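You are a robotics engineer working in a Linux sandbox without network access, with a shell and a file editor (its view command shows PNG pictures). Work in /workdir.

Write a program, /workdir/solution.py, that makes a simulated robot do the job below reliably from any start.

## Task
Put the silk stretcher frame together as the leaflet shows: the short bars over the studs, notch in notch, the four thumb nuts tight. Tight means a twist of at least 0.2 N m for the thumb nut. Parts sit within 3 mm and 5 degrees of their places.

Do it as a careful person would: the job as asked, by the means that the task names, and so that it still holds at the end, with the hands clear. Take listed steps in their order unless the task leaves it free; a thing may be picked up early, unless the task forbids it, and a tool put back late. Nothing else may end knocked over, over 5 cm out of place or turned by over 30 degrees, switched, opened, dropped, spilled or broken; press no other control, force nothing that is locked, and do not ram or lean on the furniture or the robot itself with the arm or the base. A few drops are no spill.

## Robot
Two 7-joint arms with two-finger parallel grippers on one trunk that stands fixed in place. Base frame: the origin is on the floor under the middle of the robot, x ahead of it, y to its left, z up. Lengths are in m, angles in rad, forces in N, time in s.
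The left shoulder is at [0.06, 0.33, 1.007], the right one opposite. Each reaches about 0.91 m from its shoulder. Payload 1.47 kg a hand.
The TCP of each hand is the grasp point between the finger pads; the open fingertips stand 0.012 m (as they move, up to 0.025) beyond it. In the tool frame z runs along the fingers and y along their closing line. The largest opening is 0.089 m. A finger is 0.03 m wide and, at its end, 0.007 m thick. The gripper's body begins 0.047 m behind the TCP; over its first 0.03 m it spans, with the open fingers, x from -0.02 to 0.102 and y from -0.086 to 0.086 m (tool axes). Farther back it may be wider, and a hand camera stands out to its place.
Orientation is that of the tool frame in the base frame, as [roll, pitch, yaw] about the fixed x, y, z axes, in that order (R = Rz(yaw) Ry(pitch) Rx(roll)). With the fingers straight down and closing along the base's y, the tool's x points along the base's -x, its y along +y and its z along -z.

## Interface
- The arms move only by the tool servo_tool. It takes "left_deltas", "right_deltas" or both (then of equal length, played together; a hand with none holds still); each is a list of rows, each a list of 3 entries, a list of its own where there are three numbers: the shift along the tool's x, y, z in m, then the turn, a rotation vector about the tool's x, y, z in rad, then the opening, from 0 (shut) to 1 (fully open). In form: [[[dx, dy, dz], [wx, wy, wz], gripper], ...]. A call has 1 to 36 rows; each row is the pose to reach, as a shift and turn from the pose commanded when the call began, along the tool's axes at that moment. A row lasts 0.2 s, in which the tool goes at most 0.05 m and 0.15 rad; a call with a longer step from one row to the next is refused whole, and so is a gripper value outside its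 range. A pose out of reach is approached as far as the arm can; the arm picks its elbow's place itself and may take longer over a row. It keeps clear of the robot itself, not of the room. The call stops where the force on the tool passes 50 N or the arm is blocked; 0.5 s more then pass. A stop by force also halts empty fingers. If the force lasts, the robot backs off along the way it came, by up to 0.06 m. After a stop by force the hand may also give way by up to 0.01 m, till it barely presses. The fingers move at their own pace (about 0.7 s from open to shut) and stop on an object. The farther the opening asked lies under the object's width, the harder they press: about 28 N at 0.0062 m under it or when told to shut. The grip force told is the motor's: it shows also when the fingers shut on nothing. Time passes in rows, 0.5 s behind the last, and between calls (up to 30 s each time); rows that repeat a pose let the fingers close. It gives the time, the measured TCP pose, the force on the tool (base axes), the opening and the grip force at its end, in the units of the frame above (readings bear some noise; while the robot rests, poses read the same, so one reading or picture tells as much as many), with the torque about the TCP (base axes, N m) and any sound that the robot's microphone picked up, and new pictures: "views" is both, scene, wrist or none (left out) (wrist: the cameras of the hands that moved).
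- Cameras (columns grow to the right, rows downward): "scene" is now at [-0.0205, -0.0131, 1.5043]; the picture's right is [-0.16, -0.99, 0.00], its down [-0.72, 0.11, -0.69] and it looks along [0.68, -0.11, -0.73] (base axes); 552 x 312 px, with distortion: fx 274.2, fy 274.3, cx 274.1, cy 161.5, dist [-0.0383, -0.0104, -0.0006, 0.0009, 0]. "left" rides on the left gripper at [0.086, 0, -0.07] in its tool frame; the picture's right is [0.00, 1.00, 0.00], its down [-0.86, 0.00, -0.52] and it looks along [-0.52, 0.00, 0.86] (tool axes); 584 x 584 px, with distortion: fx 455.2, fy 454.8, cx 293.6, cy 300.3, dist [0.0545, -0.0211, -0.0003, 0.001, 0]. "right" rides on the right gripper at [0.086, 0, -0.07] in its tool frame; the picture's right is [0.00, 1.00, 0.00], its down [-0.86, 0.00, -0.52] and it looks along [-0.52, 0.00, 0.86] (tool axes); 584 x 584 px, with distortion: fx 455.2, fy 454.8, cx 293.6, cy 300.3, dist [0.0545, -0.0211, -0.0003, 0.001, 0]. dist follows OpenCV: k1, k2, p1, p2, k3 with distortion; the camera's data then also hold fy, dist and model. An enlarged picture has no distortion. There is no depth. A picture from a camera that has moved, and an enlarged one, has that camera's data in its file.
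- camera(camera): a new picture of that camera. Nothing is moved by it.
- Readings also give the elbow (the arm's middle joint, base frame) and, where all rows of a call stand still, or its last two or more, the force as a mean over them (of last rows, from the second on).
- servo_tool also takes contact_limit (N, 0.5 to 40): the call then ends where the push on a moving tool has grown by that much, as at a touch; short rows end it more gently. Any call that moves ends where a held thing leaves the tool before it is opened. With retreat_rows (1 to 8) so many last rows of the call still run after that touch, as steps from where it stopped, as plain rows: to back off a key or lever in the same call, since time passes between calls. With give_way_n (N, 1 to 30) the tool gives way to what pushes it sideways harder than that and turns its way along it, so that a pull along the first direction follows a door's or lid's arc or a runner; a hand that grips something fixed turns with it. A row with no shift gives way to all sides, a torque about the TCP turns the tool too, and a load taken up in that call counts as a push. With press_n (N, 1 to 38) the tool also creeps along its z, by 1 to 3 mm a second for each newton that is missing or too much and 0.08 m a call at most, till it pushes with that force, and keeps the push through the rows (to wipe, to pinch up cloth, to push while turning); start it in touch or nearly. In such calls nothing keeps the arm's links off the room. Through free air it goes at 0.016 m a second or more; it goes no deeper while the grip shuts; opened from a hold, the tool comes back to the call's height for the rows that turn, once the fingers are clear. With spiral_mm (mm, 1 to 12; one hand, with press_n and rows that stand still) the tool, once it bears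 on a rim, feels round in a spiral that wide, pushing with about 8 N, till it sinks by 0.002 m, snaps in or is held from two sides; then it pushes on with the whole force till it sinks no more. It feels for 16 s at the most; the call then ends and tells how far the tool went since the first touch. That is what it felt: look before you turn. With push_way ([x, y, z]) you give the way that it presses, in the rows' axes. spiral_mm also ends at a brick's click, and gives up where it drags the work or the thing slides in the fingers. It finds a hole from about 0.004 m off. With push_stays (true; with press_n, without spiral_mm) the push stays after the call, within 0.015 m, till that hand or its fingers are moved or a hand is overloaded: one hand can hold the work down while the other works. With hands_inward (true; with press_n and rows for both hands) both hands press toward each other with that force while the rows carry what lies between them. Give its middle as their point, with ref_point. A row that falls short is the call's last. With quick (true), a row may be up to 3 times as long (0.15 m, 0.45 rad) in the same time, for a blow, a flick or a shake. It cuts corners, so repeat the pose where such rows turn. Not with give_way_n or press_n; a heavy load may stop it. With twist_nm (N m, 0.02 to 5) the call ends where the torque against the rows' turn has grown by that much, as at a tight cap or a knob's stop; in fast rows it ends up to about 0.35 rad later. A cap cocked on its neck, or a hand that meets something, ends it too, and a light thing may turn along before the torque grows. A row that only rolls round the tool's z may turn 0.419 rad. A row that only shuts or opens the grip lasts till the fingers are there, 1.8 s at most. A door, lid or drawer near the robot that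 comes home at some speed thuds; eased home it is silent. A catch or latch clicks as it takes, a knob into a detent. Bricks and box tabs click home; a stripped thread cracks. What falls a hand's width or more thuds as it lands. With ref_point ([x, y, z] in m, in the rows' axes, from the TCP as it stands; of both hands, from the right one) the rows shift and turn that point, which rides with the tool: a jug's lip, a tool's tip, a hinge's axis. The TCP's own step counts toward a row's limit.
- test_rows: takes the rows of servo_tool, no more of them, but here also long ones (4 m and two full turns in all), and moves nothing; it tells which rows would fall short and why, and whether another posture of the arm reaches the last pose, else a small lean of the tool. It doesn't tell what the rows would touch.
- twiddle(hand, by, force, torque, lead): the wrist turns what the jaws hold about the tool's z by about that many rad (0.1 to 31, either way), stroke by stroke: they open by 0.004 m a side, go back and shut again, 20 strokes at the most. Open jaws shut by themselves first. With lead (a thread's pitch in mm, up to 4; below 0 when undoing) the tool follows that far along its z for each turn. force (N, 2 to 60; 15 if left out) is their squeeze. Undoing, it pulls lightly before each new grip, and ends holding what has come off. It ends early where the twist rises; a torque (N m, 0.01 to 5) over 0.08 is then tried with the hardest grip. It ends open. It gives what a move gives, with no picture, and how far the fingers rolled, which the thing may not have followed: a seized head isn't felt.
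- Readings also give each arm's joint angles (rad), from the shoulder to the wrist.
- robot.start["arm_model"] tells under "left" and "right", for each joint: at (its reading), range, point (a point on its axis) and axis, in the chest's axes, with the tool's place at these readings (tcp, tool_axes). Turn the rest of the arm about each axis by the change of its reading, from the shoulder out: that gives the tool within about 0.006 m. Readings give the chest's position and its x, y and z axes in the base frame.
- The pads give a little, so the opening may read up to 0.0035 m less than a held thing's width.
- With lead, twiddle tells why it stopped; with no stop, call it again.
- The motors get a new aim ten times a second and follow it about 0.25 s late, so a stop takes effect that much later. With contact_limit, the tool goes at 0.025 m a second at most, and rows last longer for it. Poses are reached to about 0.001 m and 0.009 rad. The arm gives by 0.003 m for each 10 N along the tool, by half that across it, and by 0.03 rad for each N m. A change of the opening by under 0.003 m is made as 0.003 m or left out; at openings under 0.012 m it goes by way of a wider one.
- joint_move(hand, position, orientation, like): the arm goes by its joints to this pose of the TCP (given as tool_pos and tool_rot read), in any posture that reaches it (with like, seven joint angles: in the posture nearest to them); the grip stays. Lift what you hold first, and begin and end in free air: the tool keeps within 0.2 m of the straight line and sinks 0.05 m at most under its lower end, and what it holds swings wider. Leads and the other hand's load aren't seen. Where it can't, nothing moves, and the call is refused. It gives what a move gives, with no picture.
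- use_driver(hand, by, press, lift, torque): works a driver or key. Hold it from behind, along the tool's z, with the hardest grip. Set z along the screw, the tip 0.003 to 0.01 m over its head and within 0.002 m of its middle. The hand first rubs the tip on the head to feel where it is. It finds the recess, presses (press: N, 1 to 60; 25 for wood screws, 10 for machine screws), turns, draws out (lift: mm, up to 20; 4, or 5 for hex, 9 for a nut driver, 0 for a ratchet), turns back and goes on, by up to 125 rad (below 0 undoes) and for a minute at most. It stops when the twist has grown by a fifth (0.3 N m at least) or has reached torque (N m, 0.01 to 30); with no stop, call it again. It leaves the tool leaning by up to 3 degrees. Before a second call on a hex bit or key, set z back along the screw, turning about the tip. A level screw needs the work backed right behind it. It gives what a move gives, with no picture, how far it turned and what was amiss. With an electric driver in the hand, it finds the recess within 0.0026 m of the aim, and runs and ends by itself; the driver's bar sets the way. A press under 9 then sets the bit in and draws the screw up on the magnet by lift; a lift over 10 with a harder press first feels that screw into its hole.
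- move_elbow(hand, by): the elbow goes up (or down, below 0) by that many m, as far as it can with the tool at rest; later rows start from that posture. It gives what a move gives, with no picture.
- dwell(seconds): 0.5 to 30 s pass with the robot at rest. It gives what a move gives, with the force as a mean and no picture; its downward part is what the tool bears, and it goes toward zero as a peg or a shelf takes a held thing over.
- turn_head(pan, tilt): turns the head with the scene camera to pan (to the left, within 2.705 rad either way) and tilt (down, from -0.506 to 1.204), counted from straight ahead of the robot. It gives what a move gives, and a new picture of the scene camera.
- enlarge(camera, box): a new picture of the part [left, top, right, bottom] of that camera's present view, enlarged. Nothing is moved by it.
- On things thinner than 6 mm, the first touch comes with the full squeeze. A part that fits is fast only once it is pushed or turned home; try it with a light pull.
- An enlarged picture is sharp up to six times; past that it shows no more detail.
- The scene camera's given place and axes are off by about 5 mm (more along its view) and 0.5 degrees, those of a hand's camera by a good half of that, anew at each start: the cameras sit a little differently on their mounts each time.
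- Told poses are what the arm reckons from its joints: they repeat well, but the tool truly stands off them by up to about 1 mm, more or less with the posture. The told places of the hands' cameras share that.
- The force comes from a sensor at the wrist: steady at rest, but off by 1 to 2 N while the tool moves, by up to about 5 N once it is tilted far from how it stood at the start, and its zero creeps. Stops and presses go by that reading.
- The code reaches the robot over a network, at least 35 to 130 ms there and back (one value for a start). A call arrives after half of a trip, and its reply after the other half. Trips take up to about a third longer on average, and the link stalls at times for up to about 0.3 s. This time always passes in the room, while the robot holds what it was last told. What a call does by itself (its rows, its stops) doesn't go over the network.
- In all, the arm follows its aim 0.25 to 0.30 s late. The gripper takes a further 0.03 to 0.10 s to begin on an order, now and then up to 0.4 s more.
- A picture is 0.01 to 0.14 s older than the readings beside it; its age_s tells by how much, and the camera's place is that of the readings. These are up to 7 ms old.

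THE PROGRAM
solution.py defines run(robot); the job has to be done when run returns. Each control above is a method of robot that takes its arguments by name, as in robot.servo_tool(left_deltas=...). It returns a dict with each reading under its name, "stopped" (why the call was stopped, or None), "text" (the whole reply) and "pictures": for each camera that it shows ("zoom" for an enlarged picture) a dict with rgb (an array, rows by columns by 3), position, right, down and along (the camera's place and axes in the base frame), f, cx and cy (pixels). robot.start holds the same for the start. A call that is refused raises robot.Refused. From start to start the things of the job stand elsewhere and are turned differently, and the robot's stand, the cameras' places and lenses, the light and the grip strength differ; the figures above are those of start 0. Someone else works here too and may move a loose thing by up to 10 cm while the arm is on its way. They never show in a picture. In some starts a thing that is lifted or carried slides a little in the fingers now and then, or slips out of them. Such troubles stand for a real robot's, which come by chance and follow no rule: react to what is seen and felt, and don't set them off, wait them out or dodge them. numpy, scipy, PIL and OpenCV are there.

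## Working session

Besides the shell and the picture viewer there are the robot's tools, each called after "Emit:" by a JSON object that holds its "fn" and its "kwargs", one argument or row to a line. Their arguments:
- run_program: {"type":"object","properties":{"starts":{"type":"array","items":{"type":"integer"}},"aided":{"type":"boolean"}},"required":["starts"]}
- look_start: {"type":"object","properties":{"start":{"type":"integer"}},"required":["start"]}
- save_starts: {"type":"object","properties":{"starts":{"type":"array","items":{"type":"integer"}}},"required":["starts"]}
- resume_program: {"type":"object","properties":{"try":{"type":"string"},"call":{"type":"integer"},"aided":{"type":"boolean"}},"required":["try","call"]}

Start 0 reads:
time_s: 0.0
left_tool_pos: [0.3859, 0.0664, 1.1859]
left_tool_rot: [-3.141, 0.0, 3.14]
left_force: [0.0, 0.0, 0.0]
left_torque: [0.0, 0.0, 0.0]
left_width: 0.0888
left_grip_force: 0.1
left_joint angles: [0.599, -0.124, 0.073, 1.543, 0.009, 1.721, -2.471]
left_elbow: [0.0709, 0.3181, 1.3039]
right_tool_pos: [0.3072, -0.2433, 1.2322]
right_tool_rot: [3.141, 0.0, 3.14]
right_force: [0.0, 0.0, 0.0]
right_torque: [0.0, 0.0, 0.0]
right_width: 0.0888
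right_grip_force: 0.1
right_joint angles: [1.182, -0.648, -0.415, 1.737, -0.271, 1.997, -2.41]
right_elbow: [0.0271, -0.466, 1.27]
chest position: [0.0001, 0.0, 1.007]
chest axes: [[1.0, -0.0002, 0.0], [0.0002, 1.0, 0.0], [0.0, 0.0, 1.0]]
head pan, tilt: [-0.159, 0.812]
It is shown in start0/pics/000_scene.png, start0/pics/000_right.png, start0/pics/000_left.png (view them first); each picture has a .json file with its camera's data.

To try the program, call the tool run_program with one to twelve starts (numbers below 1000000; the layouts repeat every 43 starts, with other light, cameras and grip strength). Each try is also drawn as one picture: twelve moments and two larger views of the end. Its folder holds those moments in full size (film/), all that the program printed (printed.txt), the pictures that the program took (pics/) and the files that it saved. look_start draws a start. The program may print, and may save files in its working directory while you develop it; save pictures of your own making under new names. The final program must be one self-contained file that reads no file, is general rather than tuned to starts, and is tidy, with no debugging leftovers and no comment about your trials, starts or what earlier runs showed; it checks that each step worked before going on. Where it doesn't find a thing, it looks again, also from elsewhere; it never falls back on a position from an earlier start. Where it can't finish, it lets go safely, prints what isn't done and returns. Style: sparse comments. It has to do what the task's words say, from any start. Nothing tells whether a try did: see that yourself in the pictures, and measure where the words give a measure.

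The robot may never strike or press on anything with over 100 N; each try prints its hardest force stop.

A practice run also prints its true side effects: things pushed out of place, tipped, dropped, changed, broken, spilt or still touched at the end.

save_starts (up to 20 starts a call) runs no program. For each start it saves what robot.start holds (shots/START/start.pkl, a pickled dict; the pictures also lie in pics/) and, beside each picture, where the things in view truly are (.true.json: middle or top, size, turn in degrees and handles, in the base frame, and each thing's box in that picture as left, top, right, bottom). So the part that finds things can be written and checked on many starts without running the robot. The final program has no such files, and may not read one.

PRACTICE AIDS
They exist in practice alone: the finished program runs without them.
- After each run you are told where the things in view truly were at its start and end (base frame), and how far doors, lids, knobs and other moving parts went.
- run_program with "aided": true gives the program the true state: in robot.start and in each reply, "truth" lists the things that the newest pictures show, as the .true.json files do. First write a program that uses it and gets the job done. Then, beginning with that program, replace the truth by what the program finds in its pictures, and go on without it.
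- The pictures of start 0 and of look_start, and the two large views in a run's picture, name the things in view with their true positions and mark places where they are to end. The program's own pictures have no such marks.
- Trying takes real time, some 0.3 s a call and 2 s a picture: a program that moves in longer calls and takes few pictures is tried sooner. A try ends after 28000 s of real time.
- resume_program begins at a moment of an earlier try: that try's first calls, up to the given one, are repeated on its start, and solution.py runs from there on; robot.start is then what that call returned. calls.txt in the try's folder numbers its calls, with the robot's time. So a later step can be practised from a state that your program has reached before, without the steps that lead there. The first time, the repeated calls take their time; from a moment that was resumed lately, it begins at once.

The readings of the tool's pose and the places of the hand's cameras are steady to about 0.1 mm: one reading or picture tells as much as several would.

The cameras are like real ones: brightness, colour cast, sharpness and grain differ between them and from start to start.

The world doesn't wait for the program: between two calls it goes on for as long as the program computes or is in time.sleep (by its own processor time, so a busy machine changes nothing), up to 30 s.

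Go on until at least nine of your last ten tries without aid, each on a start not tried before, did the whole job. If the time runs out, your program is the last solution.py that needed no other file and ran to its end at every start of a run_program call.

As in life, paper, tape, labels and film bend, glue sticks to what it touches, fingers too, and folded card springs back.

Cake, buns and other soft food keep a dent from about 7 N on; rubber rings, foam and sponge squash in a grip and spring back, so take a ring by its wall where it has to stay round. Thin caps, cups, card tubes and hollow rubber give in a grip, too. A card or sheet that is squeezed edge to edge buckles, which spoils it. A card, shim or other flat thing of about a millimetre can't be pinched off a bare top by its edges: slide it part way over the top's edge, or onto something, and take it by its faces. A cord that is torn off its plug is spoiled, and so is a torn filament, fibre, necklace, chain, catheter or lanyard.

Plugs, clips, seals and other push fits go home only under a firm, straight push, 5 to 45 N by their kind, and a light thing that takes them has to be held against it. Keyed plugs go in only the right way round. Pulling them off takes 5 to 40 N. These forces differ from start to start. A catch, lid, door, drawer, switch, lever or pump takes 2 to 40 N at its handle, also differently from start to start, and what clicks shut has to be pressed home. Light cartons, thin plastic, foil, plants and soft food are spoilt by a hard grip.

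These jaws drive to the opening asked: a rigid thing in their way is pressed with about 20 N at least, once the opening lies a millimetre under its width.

```bash
cd /workdir && ls -laR . | head -50 && cat start0/pics/*.json
```

```text
.:
total 16
drwxr-xr-x  4 agent agent 4096 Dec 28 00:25 .
drwxr-xr-x 22 root  root  4096 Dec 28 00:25 ..
drwxr-xr-x  2 agent agent 4096 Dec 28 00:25 pics
drwxr-xr-x  3 agent agent 4096 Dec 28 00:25 start0

./pics:
total 8
drwxr-xr-x 2 agent agent 4096 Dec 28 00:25 .
drwxr-xr-x 4 agent agent 4096 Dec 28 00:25 ..

./start0:
total 12
drwxr-xr-x 3 agent agent 4096 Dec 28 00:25 .
drwxr-xr-x 4 agent agent 4096 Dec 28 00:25 ..
drwxr-xr-x 2 agent agent 4096 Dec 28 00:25 pics

./start0/pics:
total 988
drwxr-xr-x 2 agent agent   4096 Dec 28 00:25 .
drwxr-xr-x 3 agent agent   4096 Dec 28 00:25 ..
-rw-r--r-- 1 agent agent    273 Jan  1  1970 000_left.json
-rw-r--r-- 1 agent agent 363493 Jan  1  1970 000_left.png
-rw-r--r-- 1 agent agent    275 Jan  1  1970 000_right.json
-rw-r--r-- 1 agent agent 379737 Jan  1  1970 000_right.png
-rw-r--r-- 1 agent agent    280 Jan  1  1970 000_scene.json
-rw-r--r-- 1 agent agent 244051 Jan  1  1970 000_scene.png
{"position": [0.2997, 0.0662, 1.2559], "right": [0.0027, 1.0, 0.0001], "down": [0.8553, -0.0024, 0.5182], "along": [0.5182, -0.0013, -0.8553], "f": 455.2, "cx": 293.6, "cy": 300.3, "fy": 454.8, "dist": [0.0545, -0.0211, -0.0003, 0.001, 0], "model": "radial", "age_s": 0.05}{"position": [0.2206, -0.2437, 1.3019], "right": [0.0026, 1.0, 0.0009], "down": [0.8557, -0.0027, 0.5175], "along": [0.5175, -0.0005, -0.8557], "f": 455.2, "cx": 293.6, "cy": 300.3, "fy": 454.8, "dist": [0.0545, -0.0211, -0.0003, 0.001, 0], "model": "radial", "age_s": 0.032}{"position": [-0.0205, -0.0131, 1.5043], "right": [-0.1584, -0.9874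, 0.0], "down": [-0.7164, 0.1149, -0.6882], "along": [0.6795, -0.109, -0.7256], "f": 274.2, "cx": 274.1, "cy": 161.5, "fy": 274.3, "dist": [-0.0383, -0.0104, -0.0006, 0.0009, 0], "model": "radial", "age_s": 0.053}
```

View /workdir/start0/pics/000_scene.png

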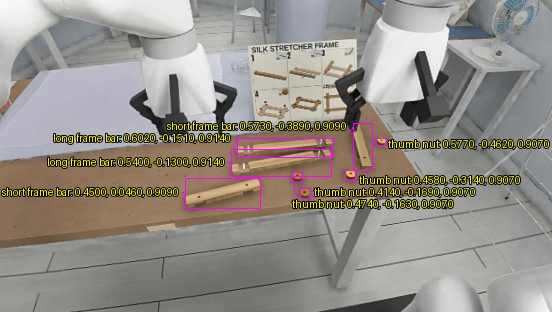

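View /workdir/start0/pics/000_right.png

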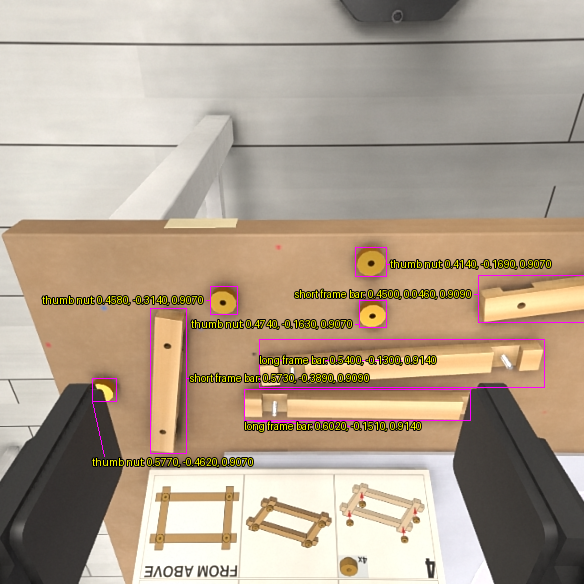

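View /workdir/start0/pics/000_left.png

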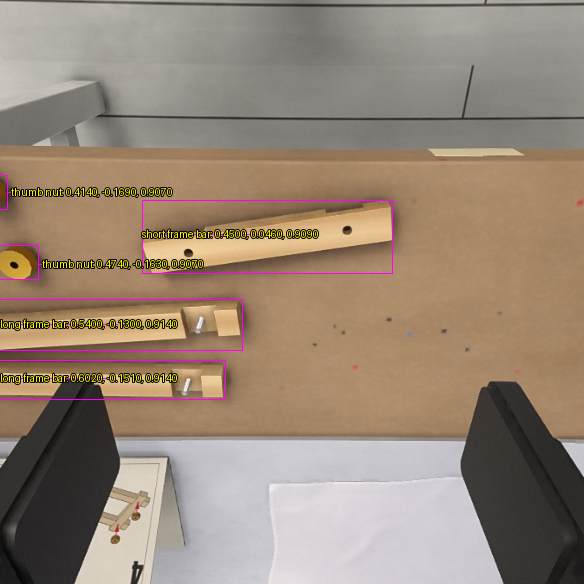

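Emit:
{"fn": "save_starts", "kwargs": {
  "starts": [0,1,2,3,4,5,6,7,8,9,10,11,12,13,14,15,16,17,18,19]
}}

```text
shots/0: start.pkl, pics/000_scene.true.json, pics/000_right.true.json, pics/000_left.true.json
shots/1: start.pkl, pics/000_scene.true.json, pics/000_right.true.json, pics/000_left.true.json
shots/2: start.pkl, pics/000_scene.true.json, pics/000_right.true.json, pics/000_left.true.json
shots/3: start.pkl, pics/000_scene.true.json, pics/000_right.true.json, pics/000_left.true.json
shots/4: start.pkl, pics/000_scene.true.json, pics/000_right.true.json, pics/000_left.true.json
shots/5: start.pkl, pics/000_scene.true.json, pics/000_right.true.json, pics/000_left.true.json
shots/6: start.pkl, pics/000_scene.true.json, pics/000_right.true.json, pics/000_left.true.json
shots/7: start.pkl, pics/000_scene.true.json, pics/000_right.true.json, pics/000_left.true.json
shots/8: start.pkl, pics/000_scene.true.json, pics/000_right.true.json, pics/000_left.true.json
shots/9: start.pkl, pics/000_scene.true.json, pics/000_right.true.json, pics/000_left.true.json
shots/10: start.pkl, pics/000_scene.true.json, pics/000_right.true.json, pics/000_left.true.json
shots/11: start.pkl, pics/000_scene.true.json, pics/000_right.true.json, pics/000_left.true.json
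shots/12: start.pkl, pics/000_scene.true.json, pics/000_right.true.json, pics/000_left.true.json
shots/13: start.pkl, pics/000_scene.true.json, pics/000_right.true.json, pics/000_left.true.json
shots/14: start.pkl, pics/000_scene.true.json, pics/000_right.true.json, pics/000_left.true.json
shots/15: start.pkl, pics/000_scene.true.json, pics/000_right.true.json, pics/000_left.true.json
shots/16: start.pkl, pics/000_scene.true.json, pics/000_right.true.json, pics/000_left.true.json
shots/17: start.pkl, pics/000_scene.true.json, pics/000_right.true.json, pics/000_left.true.json
shots/18: start.pkl, pics/000_scene.true.json, pics/000_right.true.json, pics/000_left.true.json
shots/19: start.pkl, pics/000_scene.true.json, pics/000_right.true.json, pics/000_left.true.json
```

```bash
cd /workdir && nproc && free -g && python3 -c "import sys, numpy, scipy, cv2, PIL; print(sys.version, numpy.__version__, scipy.__version__, cv2.__version__, PIL.__version__)"; pip list 2>/dev/null | head -50
```

```text
2
               total        used        free      shared  buff/cache   available
Mem:               3           0           3           0           0           3
Swap:              0           0           0
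3.13.15 (main, Aug  5 2026, 12:25:43) [GCC 15.3.0] 2.3.5 1.16.1 4.12.0 12.3.0
```

```bash
cd /workdir && ls -R shots/0 && cat shots/0/pics/*.true.json && python3 -c "
import pickle
d=pickle.load(open('shots/0/start.pkl','rb'))
for k,v in d.items():
    if k=='pictures':
        for c,p in v.items():
            print(c,{a:(b.shape if hasattr(b,'shape') else b) for a,b in p.items()})
    else: print(k,repr(v))
"
```

```text
shots/0:
pics
start.pkl

shots/0/pics:
000_left.json
000_left.png
000_left.true.json
000_right.json
000_right.png
000_right.true.json
000_scene.json
000_scene.png
000_scene.true.json
{"time_s": 0.0, "things": [{"name": "long frame bar", "centre": [0.602, -0.151, 0.914], "size": [0.3, 0.028, 0.028], "yaw": 89.0, "tilt": 0, "foot_top_z": [0.9, 0.928], "box": [-7, 360, 225, 399]}, {"name": "long frame bar", "centre": [0.54, -0.13, 0.914], "size": [0.3, 0.028, 0.028], "yaw": -85.0, "tilt": 0, "foot_top_z": [0.9, 0.928], "box": [-7, 299, 242, 350]}, {"name": "short frame bar", "centre": [0.45, 0.046, 0.909], "size": [0.2, 0.028, 0.018], "yaw": 99.0, "tilt": 0, "foot_top_z": [0.9, 0.918], "box": [142, 200, 392, 273]}, {"name": "short frame bar", "centre": [0.573, -0.389, 0.909], "size": [0.2, 0.028, 0.018], "yaw": -11.0, "tilt": 0, "foot_top_z": [0.9, 0.918]}, {"name": "thumb nut", "centre": [0.474, -0.163, 0.907], "size": [0.027, 0.027, 0.015], "yaw": -163.0, "tilt": 0, "foot_top_z": [0.9, 0.915], "box": [-4, 245, 38, 279]}, {"name": "thumb nut", "centre": [0.577, -0.462, 0.907], "size": [0.027, 0.027, 0.015], "yaw": -180.0, "tilt": 0, "foot_top_z": [0.9, 0.915]}, {"name": "thumb nut", "centre": [0.414, -0.169, 0.907], "size": [0.027, 0.027, 0.015], "yaw": 41.0, "tilt": 0, "foot_top_z": [0.9, 0.915], "box": [-8, 175, 7, 209]}, {"name": "thumb nut", "centre":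 [0.458, -0.314, 0.907], "size": [0.027, 0.027, 0.015], "yaw": -18.0, "tilt": 0, "foot_top_z": [0.9, 0.915]}]}{"time_s": 0.0, "things": [{"name": "long frame bar", "centre": [0.602, -0.151, 0.914], "size": [0.3, 0.028, 0.028], "yaw": 89.0, "tilt": 0, "foot_top_z": [0.9, 0.928], "box": [244, 389, 470, 420]}, {"name": "long frame bar", "centre": [0.54, -0.13, 0.914], "size": [0.3, 0.028, 0.028], "yaw": -85.0, "tilt": 0, "foot_top_z": [0.9, 0.928], "box": [259, 339, 544, 387]}, {"name": "short frame bar", "centre": [0.45, 0.046, 0.909], "size": [0.2, 0.028, 0.018], "yaw": 99.0, "tilt": 0, "foot_top_z": [0.9, 0.918], "box": [478, 275, 595, 322]}, {"name": "short frame bar", "centre": [0.573, -0.389, 0.909], "size": [0.2, 0.028, 0.018], "yaw": -11.0, "tilt": 0, "foot_top_z": [0.9, 0.918], "box": [150, 308, 186, 453]}, {"name": "thumb nut", "centre": [0.474, -0.163, 0.907], "size": [0.027, 0.027, 0.015], "yaw": -163.0, "tilt": 0, "foot_top_z": [0.9, 0.915], "box": [359, 300, 386, 327]}, {"name": "thumb nut", "centre": [0.577, -0.462, 0.907], "size": [0.027, 0.027, 0.015], "yaw": -180.0, "tilt": 0, "foot_top_z": [0.9, 0.915], "box": [92, 378, 116, 401]}, {"name": "thumb nut", "centre": [0.414, -0.169, 0.907], "size": [0.027, 0.027, 0.015], "yaw": 41.0, "tilt": 0, "foot_top_z": [0.9, 0.915], "box": [355, 247, 386, 276]}, {"name": "thumb nut", "centre": [0.458, -0.314, 0.907], "size": [0.027, 0.027, 0.015], "yaw": -18.0, "tilt": 0, "foot_top_z": [0.9, 0.915], "box": [210, 286, 237, 314]}]}{"time_s": 0.0, "things": [{"name": "long frame bar", "centre": [0.602, -0.151, 0.914], "size": [0.3, 0.028, 0.028], "yaw": 89.0, "tilt": 0, "foot_top_z": [0.9, 0.928], "box": [237, 138, 333, 157]}, {"name": "long frame bar", "centre": [0.54, -0.13, 0.914], "size": [0.3, 0.028, 0.028], "yaw": -85.0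, "tilt": 0, "foot_top_z": [0.9, 0.928], "box": [231, 149, 331, 176]}, {"name": "short frame bar", "centre": [0.45, 0.046, 0.909], "size": [0.2, 0.028, 0.018], "yaw": 99.0, "tilt": 0, "foot_top_z": [0.9, 0.918], "box": [185, 178, 260, 208]}, {"name": "short frame bar", "centre": [0.573, -0.389, 0.909], "size": [0.2, 0.028, 0.018], "yaw": -11.0, "tilt": 0, "foot_top_z": [0.9, 0.918], "box": [353, 123, 372, 170]}, {"name": "thumb nut", "centre": [0.474, -0.163, 0.907], "size": [0.027, 0.027, 0.015], "yaw": -163.0, "tilt": 0, "foot_top_z": [0.9, 0.915], "box": [292, 172, 302, 182]}, {"name": "thumb nut", "centre": [0.577, -0.462, 0.907], "size": [0.027, 0.027, 0.015], "yaw": -180.0, "tilt": 0, "foot_top_z": [0.9, 0.915], "box": [376, 138, 386, 145]}, {"name": "thumb nut", "centre": [0.414, -0.169, 0.907], "size": [0.027, 0.027, 0.015], "yaw": 41.0, "tilt": 0, "foot_top_z": [0.9, 0.915], "box": [300, 188, 310, 198]}, {"name": "thumb nut", "centre": [0.458, -0.314, 0.907], "size": [0.027, 0.027, 0.015], "yaw": -18.0, "tilt": 0, "foot_top_z": [0.9, 0.915], "box": [345, 170, 355, 180]}]}stopped None
text 'time_s: 0.0\nleft_tool_pos: [0.3859, 0.0664, 1.1859]\nleft_tool_rot: [-3.141, 0.0, 3.14]\nleft_force: [0.0, 0.0, 0.0]\nleft_torque: [0.0, 0.0, 0.0]\nleft_width: 0.0888\nleft_grip_force: 0.1\nleft_joint angles: [0.599, -0.124, 0.073, 1.543, 0.009, 1.721, -2.471]\nleft_elbow: [0.0709, 0.3181, 1.3039]\nright_tool_pos: [0.3072, -0.2433, 1.2322]\nright_tool_rot: [3.141, 0.0, 3.14]\nright_force: [0.0, 0.0, 0.0]\nright_torque: [0.0, 0.0, 0.0]\nright_width: 0.0888\nright_grip_force: 0.1\nright_joint angles: [1.182, -0.648, -0.415, 1.737, -0.271, 1.997, -2.41]\nright_elbow: [0.0271, -0.466, 1.27]\nchest position: [0.0001, 0.0, 1.007]\nchest axes: [[1.0, -0.0002, 0.0], [0.0002, 1.0, 0.0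], [0.0, 0.0, 1.0]]\nhead pan, tilt: [-0.159, 0.812]'
time_s 0.0
left_tool_pos [0.3859, 0.0664, 1.1859]
left_tool_rot [-3.141, 0.0, 3.14]
left_force [0.0, 0.0, 0.0]
left_torque [0.0, 0.0, 0.0]
left_width 0.0888
left_grip_force 0.1
left_joint angles [0.599, -0.124, 0.073, 1.543, 0.009, 1.721, -2.471]
left_elbow [0.0709, 0.3181, 1.3039]
right_tool_pos [0.3072, -0.2433, 1.2322]
right_tool_rot [3.141, 0.0, 3.14]
right_force [0.0, 0.0, 0.0]
right_torque [0.0, 0.0, 0.0]
right_width 0.0888
right_grip_force 0.1
right_joint angles [1.182, -0.648, -0.415, 1.737, -0.271, 1.997, -2.41]
right_elbow [0.0271, -0.466, 1.27]
chest position [0.0001, 0.0, 1.007]
chest axes [[1.0, -0.0002, 0.0], [0.0002, 1.0, 0.0], [0.0, 0.0, 1.0]]
head pan, tilt [-0.159, 0.812]
scene {'position': (3,), 'right': (3,), 'down': (3,), 'along': (3,), 'f': 274.2, 'cx': 274.1, 'cy': 161.5, 'fy': 274.3, 'dist': (5,), 'model': 'radial', 'age_s': 0.053, 'rgb': (312, 552, 3)}
right {'position': (3,), 'right': (3,), 'down': (3,), 'along': (3,), 'f': 455.2, 'cx': 293.6, 'cy': 300.3, 'fy': 454.8, 'dist': (5,), 'model': 'radial', 'age_s': 0.032, 'rgb': (584, 584, 3)}
left {'position': (3,), 'right': (3,), 'down': (3,), 'along': (3,), 'f': 455.2, 'cx': 293.6, 'cy': 300.3, 'fy': 454.8, 'dist': (5,), 'model': 'radial', 'age_s': 0.05, 'rgb': (584, 584, 3)}
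arm_model {'left': {'at': [0.59847, -0.12427, 0.07261, 1.54339, 0.00942, 1.72124, -2.47051], 'range': [[-3.05433, 3.05433], [-2.02458, 2.05949], [-3.05433, 3.05433], [-0.05236, 3.15905], [-3.05433, 3.05433], [-1.65806, 3.10669], [-3.05433, 3.05433]], 'point': [[0.06, 0.33, 0.0], [0.06, 0.33, 0.0], [0.03, 0.3505, 0.2907], [0.0708, 0.318, 0.2972], [0.3262, 0.114, 0.4255], [0.3262, 0.114, 0.4255], [0.3857, 0.0666, 0.3285]], 'axis': [[0.0, 0.0, -1.0], [0.5634, 0.8262, 0.0], [0.1024, -0.0698, -0.9923], [0.6214, 0.7834, 0.009], [-0.7737, 0.6154, -0.1508], [0.6226, 0.7826, -0.0004], [-0.0005, 0.0009, 1.0]], 'slides': [False, False, False, False, False, False, False], 'tcp': [0.3858, 0.0665, 0.1787], 'tool_axes': [[-1.0, 0.0009, -0.0005], [0.0009, 1.0, -0.0009], [0.0005, -0.0009, -1.0]]}, 'right': {'at': [1.18211, -0.64699, -0.41574, 1.7366, -0.27018, 1.99578, -2.41082], 'range': [[-3.05433, 3.05433], [-2.02458, 2.05949], [-3.05433, 3.05433], [-0.05236, 3.15905], [-3.05433, 3.05433], [-1.65806, 3.10669], [-3.05433, 3.05433]], 'point': [[0.06, -0.33, 0.0], [0.06, -0.33, 0.0], [-0.0069, -0.4934, 0.2338], [0.0272, -0.466, 0.2627], [0.2507, -0.2939, 0.4719], [0.2507, -0.2939, 0.4719], [0.3073, -0.2433, 0.3749]], 'axis': [[0.0, 0.0, 1.0], [-0.9254, 0.3789, 0.0], [-0.2284, -0.5578, 0.7979], [-0.7244, 0.6449, 0.2435], [0.6792, 0.6073, 0.4121], [-0.6667, 0.7453, 0.0004], [-0.0004, 0.0001, -1.0]], 'slides': [False, False, False, False, False, False, False], 'tcp': [0.3073, -0.2432, 0.2251], 'tool_axes': [[-1.0, 0.0009, 0.0004], [0.0009, 1.0, 0.0001], [-0.0004, 0.0001, -1.0]]}}
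```

Emit:
{"fn": "save_starts", "kwargs": {
  "starts": [20,21,22,23,24,25,26,27,28,29,30,31,32,33,34,35,36,37,38,39]
}}

```text
shots/20: start.pkl, pics/000_scene.true.json, pics/000_right.true.json, pics/000_left.true.json
shots/21: start.pkl, pics/000_scene.true.json, pics/000_right.true.json, pics/000_left.true.json
shots/22: start.pkl, pics/000_scene.true.json, pics/000_right.true.json, pics/000_left.true.json
shots/23: start.pkl, pics/000_scene.true.json, pics/000_right.true.json, pics/000_left.true.json
shots/24: start.pkl, pics/000_scene.true.json, pics/000_right.true.json, pics/000_left.true.json
shots/25: start.pkl, pics/000_scene.true.json, pics/000_right.true.json, pics/000_left.true.json
shots/26: start.pkl, pics/000_scene.true.json, pics/000_right.true.json, pics/000_left.true.json
shots/27: start.pkl, pics/000_scene.true.json, pics/000_right.true.json, pics/000_left.true.json
shots/28: start.pkl, pics/000_scene.true.json, pics/000_right.true.json, pics/000_left.true.json
shots/29: start.pkl, pics/000_scene.true.json, pics/000_right.true.json, pics/000_left.true.json
shots/30: start.pkl, pics/000_scene.true.json, pics/000_right.true.json, pics/000_left.true.json
shots/31: start.pkl, pics/000_scene.true.json, pics/000_right.true.json, pics/000_left.true.json
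shots/32: start.pkl, pics/000_scene.true.json, pics/000_right.true.json, pics/000_left.true.json
shots/33: start.pkl, pics/000_scene.true.json, pics/000_right.true.json, pics/000_left.true.json
shots/34: start.pkl, pics/000_scene.true.json, pics/000_right.true.json, pics/000_left.true.json
shots/35: start.pkl, pics/000_scene.true.json, pics/000_right.true.json, pics/000_left.true.json
shots/36: start.pkl, pics/000_scene.true.json, pics/000_right.true.json, pics/000_left.true.json
shots/37: start.pkl, pics/000_scene.true.json, pics/000_right.true.json, pics/000_left.true.json
shots/38: start.pkl, pics/000_scene.true.json, pics/000_right.true.json, pics/000_left.true.json
shots/39: start.pkl, pics/000_scene.true.json, pics/000_right.true.json, pics/000_left.true.json
```

Emit:
{"fn": "save_starts", "kwargs": {
  "starts": [40,41,42]
}}

```text
shots/40: start.pkl, pics/000_scene.true.json, pics/000_right.true.json, pics/000_left.true.json
shots/41: start.pkl, pics/000_scene.true.json, pics/000_right.true.json, pics/000_left.true.json
shots/42: start.pkl, pics/000_scene.true.json, pics/000_right.true.json, pics/000_left.true.json
```

```bash
cd /workdir && mkdir -p dev && cat > dev/overview.py <<'EOF'
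import pickle, json, numpy as np, cv2
from PIL import Image
ims=[]
for s in range(43):
    d=pickle.load(open(f'shots/{s}/start.pkl','rb'))
    im=d['pictures']['scene']['rgb'].copy()
    cv2.putText(im,str(s),(5,25),0,0.9,(255,0,0),2)
    ims.append(im)
    th={}
    for c in ['scene','left','right']:
        for t in json.load(open(f'shots/{s}/pics/000_{c}.true.json'))['things']:
            th[(t['name'],tuple(t['centre']))]=t
    print(s,'chest',d['chest position'],'L',d['left_tool_pos'],'R',d['right_tool_pos'], 'head', d['head pan, tilt'])
    for k in sorted(th):
        t=th[k]; print('    ',t['name'],t['centre'],t['size'],t['yaw'],t['tilt'])
for k in range(0,43,12):
    sub=ims[k:k+12]
    while len(sub)<12: sub.append(np.zeros_like(ims[0]))
    Image.fromarray(np.vstack([np.hstack(sub[i*3:i*3+3]) for i in range(4)])).save(f'dev/ov{k//12}.png')
EOF
python3 dev/overview.py > dev/ov.txt; head -130 dev/ov.txt
```

```text
0 chest [0.0001, 0.0, 1.007] L [0.3859, 0.0664, 1.1859] R [0.3072, -0.2433, 1.2322] head [-0.159, 0.812]
     long frame bar [0.54, -0.13, 0.914] [0.3, 0.028, 0.028] -85.0 0
     long frame bar [0.602, -0.151, 0.914] [0.3, 0.028, 0.028] 89.0 0
     short frame bar [0.45, 0.046, 0.909] [0.2, 0.028, 0.018] 99.0 0
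     short frame bar [0.573, -0.389, 0.909] [0.2, 0.028, 0.018] -11.0 0
     thumb nut [0.414, -0.169, 0.907] [0.027, 0.027, 0.015] 41.0 0
     thumb nut [0.458, -0.314, 0.907] [0.027, 0.027, 0.015] -18.0 0
     thumb nut [0.474, -0.163, 0.907] [0.027, 0.027, 0.015] -163.0 0
     thumb nut [0.577, -0.462, 0.907] [0.027, 0.027, 0.015] -180.0 0
1 chest [0.0001, 0.0, 1.007] L [0.3599, 0.154, 1.2296] R [0.3574, -0.1606, 1.2151] head [-0.049, 0.754]
     long frame bar [0.613, -0.085, 0.914] [0.3, 0.028, 0.028] -87.0 0
     long frame bar [0.686, -0.105, 0.914] [0.3, 0.028, 0.028] -95.0 0
     short frame bar [0.617, 0.207, 0.909] [0.2, 0.028, 0.018] 108.0 0
     short frame bar [0.644, -0.324, 0.909] [0.2, 0.028, 0.018] 2.0 0
     thumb nut [0.5, 0.174, 0.907] [0.027, 0.027, 0.015] -137.0 0
     thumb nut [0.517, 0.035, 0.907] [0.027, 0.027, 0.015] 10.0 0
     thumb nut [0.539, -0.043, 0.907] [0.027, 0.027, 0.015] -19.0 0
     thumb nut [0.542, -0.384, 0.907] [0.027, 0.027, 0.015] 165.0 0
2 chest [-0.0001, 0.0, 1.0072] L [0.3244, 0.2194, 1.1616] R [0.3798, -0.0951, 1.2164] head [-0.052, 0.888]
     frame leaflet [0.699, -0.2, 1.02] [0.36, 0.171, 0.228] -90.0 0
     long frame bar [0.45, -0.162, 0.914] [0.3, 0.028, 0.028] -93.0 0
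     long frame bar [0.537, -0.117, 0.914] [0.3, 0.028, 0.028] -83.0 0
     short frame bar [0.335, -0.187, 0.909] [0.2, 0.028, 0.018] -93.0 0
     short frame bar [0.459, 0.075, 0.909] [0.2, 0.028, 0.018] 6.0 0
     thumb nut [0.339, 0.139, 0.907] [0.027, 0.027, 0.015] -6.0 0
     thumb nut [0.348, 0.236, 0.907] [0.027, 0.027, 0.015] 67.0 0
     thumb nut [0.39, -0.174, 0.907] [0.027, 0.027, 0.015] -81.0 0
     thumb nut [0.575, -0.369, 0.907] [0.027, 0.027, 0.015] -174.0 0
3 chest [0.0001, 0.0001, 1.007] L [0.3686, 0.1312, 1.1475] R [0.3437, -0.1881, 1.1615] head [-0.105, 0.775]
     long frame bar [0.587, -0.176, 0.914] [0.3, 0.028, 0.028] -89.0 0
     long frame bar [0.658, -0.218, 0.914] [0.3, 0.028, 0.028] -85.0 0
     short frame bar [0.517, 0.118, 0.909] [0.2, 0.028, 0.018] -75.0 0
     short frame bar [0.641, -0.452, 0.909] [0.2, 0.028, 0.018] 22.0 0
     thumb nut [0.485, -0.331, 0.907] [0.027, 0.027, 0.015] 133.0 0
     thumb nut [0.493, -0.106, 0.907] [0.027, 0.027, 0.015] -16.0 0
     thumb nut [0.496, -0.232, 0.907] [0.027, 0.027, 0.015] 80.0 0
     thumb nut [0.667, 0.002, 0.907] [0.027, 0.027, 0.015] 70.0 0
4 chest [-0.0001, -0.0, 1.0068] L [0.3631, 0.1482, 1.1391] R [0.3269, -0.2155, 1.167] head [-0.267, 0.853]
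     frame leaflet [0.699, -0.25, 1.02] [0.36, 0.171, 0.228] -90.0 0
     long frame bar [0.408, -0.193, 0.914] [0.3, 0.028, 0.028] 111.0 0
     long frame bar [0.515, -0.18, 0.914] [0.3, 0.028, 0.028] -90.0 0
     short frame bar [0.479, -0.434, 0.909] [0.2, 0.028, 0.018] 24.0 0
     short frame bar [0.545, 0.132, 0.909] [0.2, 0.028, 0.018] 88.0 0
     thumb nut [0.316, -0.419, 0.907] [0.027, 0.027, 0.015] -73.0 0
     thumb nut [0.321, -0.475, 0.907] [0.027, 0.027, 0.015] -37.0 0
     thumb nut [0.421, 0.081, 0.907] [0.027, 0.027, 0.015] 9.0 0
     thumb nut [0.559, -0.071, 0.907] [0.027, 0.027, 0.015] 1.0 0
5 chest [-0.0001, -0.0001, 1.007] L [0.3543, 0.1665, 1.2092] R [0.3478, -0.1796, 1.2435] head [-0.531, 1.012]
     long frame bar [0.427, -0.199, 0.914] [0.3, 0.028, 0.028] 91.0 0
     long frame bar [0.535, -0.172, 0.914] [0.3, 0.028, 0.028] -81.0 0
     short frame bar [0.475, -0.406, 0.909] [0.2, 0.028, 0.018] -9.0 0
     short frame bar [0.517, 0.016, 0.909] [0.2, 0.028, 0.018] 5.0 0
     thumb nut [0.45, -0.475, 0.907] [0.027, 0.027, 0.015] -8.0 0
     thumb nut [0.478, 0.105, 0.907] [0.027, 0.027, 0.015] 112.0 0
     thumb nut [0.542, -0.475, 0.907] [0.027, 0.027, 0.015] -107.0 0
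     thumb nut [0.579, 0.111, 0.907] [0.027, 0.027, 0.015] 99.0 0
6 chest [0.0003, -0.0001, 1.007] L [0.3717, 0.1213, 1.1463] R [0.3719, -0.1228, 1.2433] head [-0.03, 0.871]
     frame leaflet [0.699, -0.1, 1.02] [0.36, 0.171, 0.228] -90.0 0
     long frame bar [0.466, -0.018, 0.914] [0.3, 0.028, 0.028] -92.0 0
     long frame bar [0.544, 0.014, 0.914] [0.3, 0.028, 0.028] 87.0 0
     short frame bar [0.396, 0.18, 0.909] [0.2, 0.028, 0.018] -92.0 0
     short frame bar [0.467, -0.288, 0.909] [0.2, 0.028, 0.018] -14.0 0
     thumb nut [0.354, -0.137, 0.907] [0.027, 0.027, 0.015] -21.0 0
     thumb nut [0.38, -0.211, 0.907] [0.027, 0.027, 0.015] 178.0 0
     thumb nut [0.389, -0.016, 0.907] [0.027, 0.027, 0.015] 67.0 0
     thumb nut [0.516, -0.206, 0.907] [0.027, 0.027, 0.015] -5.0 0
7 chest [-0.0001, -0.0, 1.0069] L [0.3803, 0.3607, 1.1398] R [0.3844, -0.0769, 1.1781] head [0.04, 0.803]
     long frame bar [0.475, 0.079, 0.914] [0.3, 0.028, 0.028] 83.0 0
     long frame bar [0.552, 0.025, 0.914] [0.3, 0.028, 0.028] -90.0 0
     short frame bar [0.551, -0.254, 0.909] [0.2, 0.028, 0.018] 0.0 0
     short frame bar [0.567, 0.371, 0.909] [0.2, 0.028, 0.018] -133.0 0
     thumb nut [0.566, -0.32, 0.907] [0.027, 0.027, 0.015] -40.0 0
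     thumb nut [0.576, -0.162, 0.907] [0.027, 0.027, 0.015] 126.0 0
     thumb nut [0.627, 0.188, 0.907] [0.027, 0.027, 0.015] -49.0 0
     thumb nut [0.635, 0.071, 0.907] [0.027, 0.027, 0.015] -62.0 0
8 chest [0.0001, -0.0, 1.007] L [0.3772, 0.1043, 1.1404] R [0.3465, -0.1823, 1.1735] head [-0.295, 0.84]
     frame leaflet [0.749, -0.25, 1.02] [0.36, 0.171, 0.228] -90.0 0
     long frame bar [0.464, -0.206, 0.914] [0.3, 0.028, 0.028] -83.0 0
     long frame bar [0.564, -0.176, 0.914] [0.3, 0.028, 0.028] -97.0 0
     short frame bar [0.525, 0.08, 0.909] [0.2, 0.028, 0.018] -139.0 0
     short frame bar [0.535, -0.437, 0.909] [0.2, 0.028, 0.018] -4.0 0
     thumb nut [0.365, -0.432, 0.907] [0.027, 0.027, 0.015] 113.0 0
     thumb nut [0.387, -0.253, 0.907] [0.027, 0.027, 0.015] -26.0 0
     thumb nut [0.404, -0.014, 0.907] [0.027, 0.027, 0.015] 152.0 0
     thumb nut [0.537, 0.191, 0.907] [0.027, 0.027, 0.015] 136.0 0
9 chest [0.0001, -0.0, 1.007] L [0.3833, 0.0797, 1.2052] R [0.3434, -0.1881, 1.2137] head [-0.234, 0.89]
     frame leaflet [0.699, -0.2, 1.02] [0.36, 0.171, 0.228] -90.0 0
     long frame bar [0.331, -0.112, 0.914] [0.3, 0.028, 0.028] 91.0 0
     long frame bar [0.513, -0.107, 0.914] [0.3, 0.028, 0.028] -87.0 0
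     short frame bar [0.425, 0.104, 0.909] [0.2, 0.028, 0.018] 6.0 0
     short frame bar [0.484, -0.361, 0.909] [0.2, 0.028, 0.018] 172.0 0
     thumb nut [0.407, -0.034, 0.907] [0.027, 0.027, 0.015] -139.0 0
     thumb nut [0.454, -0.156, 0.907] [0.027, 0.027, 0.015] 157.0 0
     thumb nut [0.455, -0.42, 0.907] [0.027, 0.027, 0.015] 82.0 0
     thumb nut [0.456, -0.293, 0.907] [0.027, 0.027, 0.015] -98.0 0
10 chest [-0.0, 0.0002, 1.0069] L [0.352, 0.1709, 1.1732] R [0.3618, -0.1495, 1.1943] head [-0.157, 0.883]
     frame leaflet [0.699, -0.2, 1.02] [0.36, 0.171, 0.228] -90.0 0
     long frame bar [0.411, -0.148, 0.914] [0.3, 0.028, 0.028] -88.0 0
     long frame bar [0.522, -0.13, 0.914] [0.3, 0.028, 0.028] -94.0 0
     short frame bar [0.436, -0.345, 0.909] [0.2, 0.028, 0.018] 8.0 0
     short frame bar [0.448, 0.076, 0.909] [0.2, 0.028, 0.018] -8.0 0
     thumb nut [0.342, 0.175, 0.907] [0.027, 0.027, 0.015] 131.0 0
     thumb nut [0.455, 0.139, 0.907] [0.027, 0.027, 0.015] 101.0 0
     thumb nut [0.462, -0.038, 0.907] [0.027, 0.027, 0.015] -75.0 0
     thumb nut [0.632, -0.41, 0.907] [0.027, 0.027, 0.015] 180.0 0
11 chest [0.0001, 0.0002, 1.0071] L [0.3641, 0.1449, 1.1613] R [0.3508, -0.1733, 1.2424] head [-0.225, 0.803]
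     long frame bar [0.544, -0.196, 0.914] [0.3, 0.028, 0.028] -90.0 0
     long frame bar [0.624, -0.19, 0.914] [0.3, 0.028, 0.028] -97.0 0
     short frame bar [0.456, -0.334, 0.909] [0.2, 0.028, 0.018] -81.0 0
     short frame bar [0.616, 0.142, 0.909] [0.2, 0.028, 0.018] -114.0 0
     thumb nut [0.455, -0.147, 0.907] [0.027, 0.027, 0.015] 85.0 0
     thumb nut [0.468, 0.048, 0.907] [0.027, 0.027, 0.015] 47.0 0
     thumb nut [0.532, 0.021, 0.907] [0.027, 0.027, 0.015] 8.0 0
     thumb nut [0.546, -0.417, 0.907] [0.027, 0.027, 0.015] -142.0 0
12 chest [0.0, -0.0, 1.007] L [0.3191, 0.0306, 1.1644] R [0.3254, -0.2182, 1.146] head [-0.433, 0.929]
     frame leaflet [0.699, -0.25, 1.02] [0.36, 0.171, 0.228] -90.0 0
     long frame bar [0.435, -0.179, 0.914] [0.3, 0.028, 0.028] -86.0 0
     long frame bar [0.529, -0.154, 0.914] [0.3, 0.028, 0.028] -90.0 0
     short frame bar [0.36, 0.011, 0.909] [0.2, 0.028, 0.018] -101.0 0
     short frame bar [0.481, -0.385, 0.909] [0.2, 0.028, 0.018] 6.0 0
     thumb nut [0.316, -0.214, 0.907] [0.027, 0.027, 0.015] 53.0 0
     thumb nut [0.339, -0.276, 0.907] [0.027, 0.027, 0.015] -52.0 0
     thumb nut [0.351, -0.464, 0.907] [0.027, 0.027, 0.015] -42.0 0
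     thumb nut [0.432, 0.037, 0.907] [0.027, 0.027, 0.015] -123.0 0
13 chest [-0.0001, 0.0, 1.0072] L [0.3746, 0.1138, 1.141] R [0.358, -0.1594, 1.1814] head [-0.087, 0.806]
     long frame bar [0.475, 0.05, 0.914] [0.3, 0.028, 0.028] 99.0 0
     long frame bar [0.59, -0.142, 0.914] [0.3, 0.028, 0.028] -95.0 0
     short frame bar [0.525, -0.393, 0.909] [0.2, 0.028, 0.018] -2.0 0
     short frame bar [0.627, 0.211, 0.909] [0.2, 0.028, 0.018] -89.0 0
     thumb nut [0.489, -0.274, 0.907] [0.027, 0.027, 0.015] -159.0 0
```

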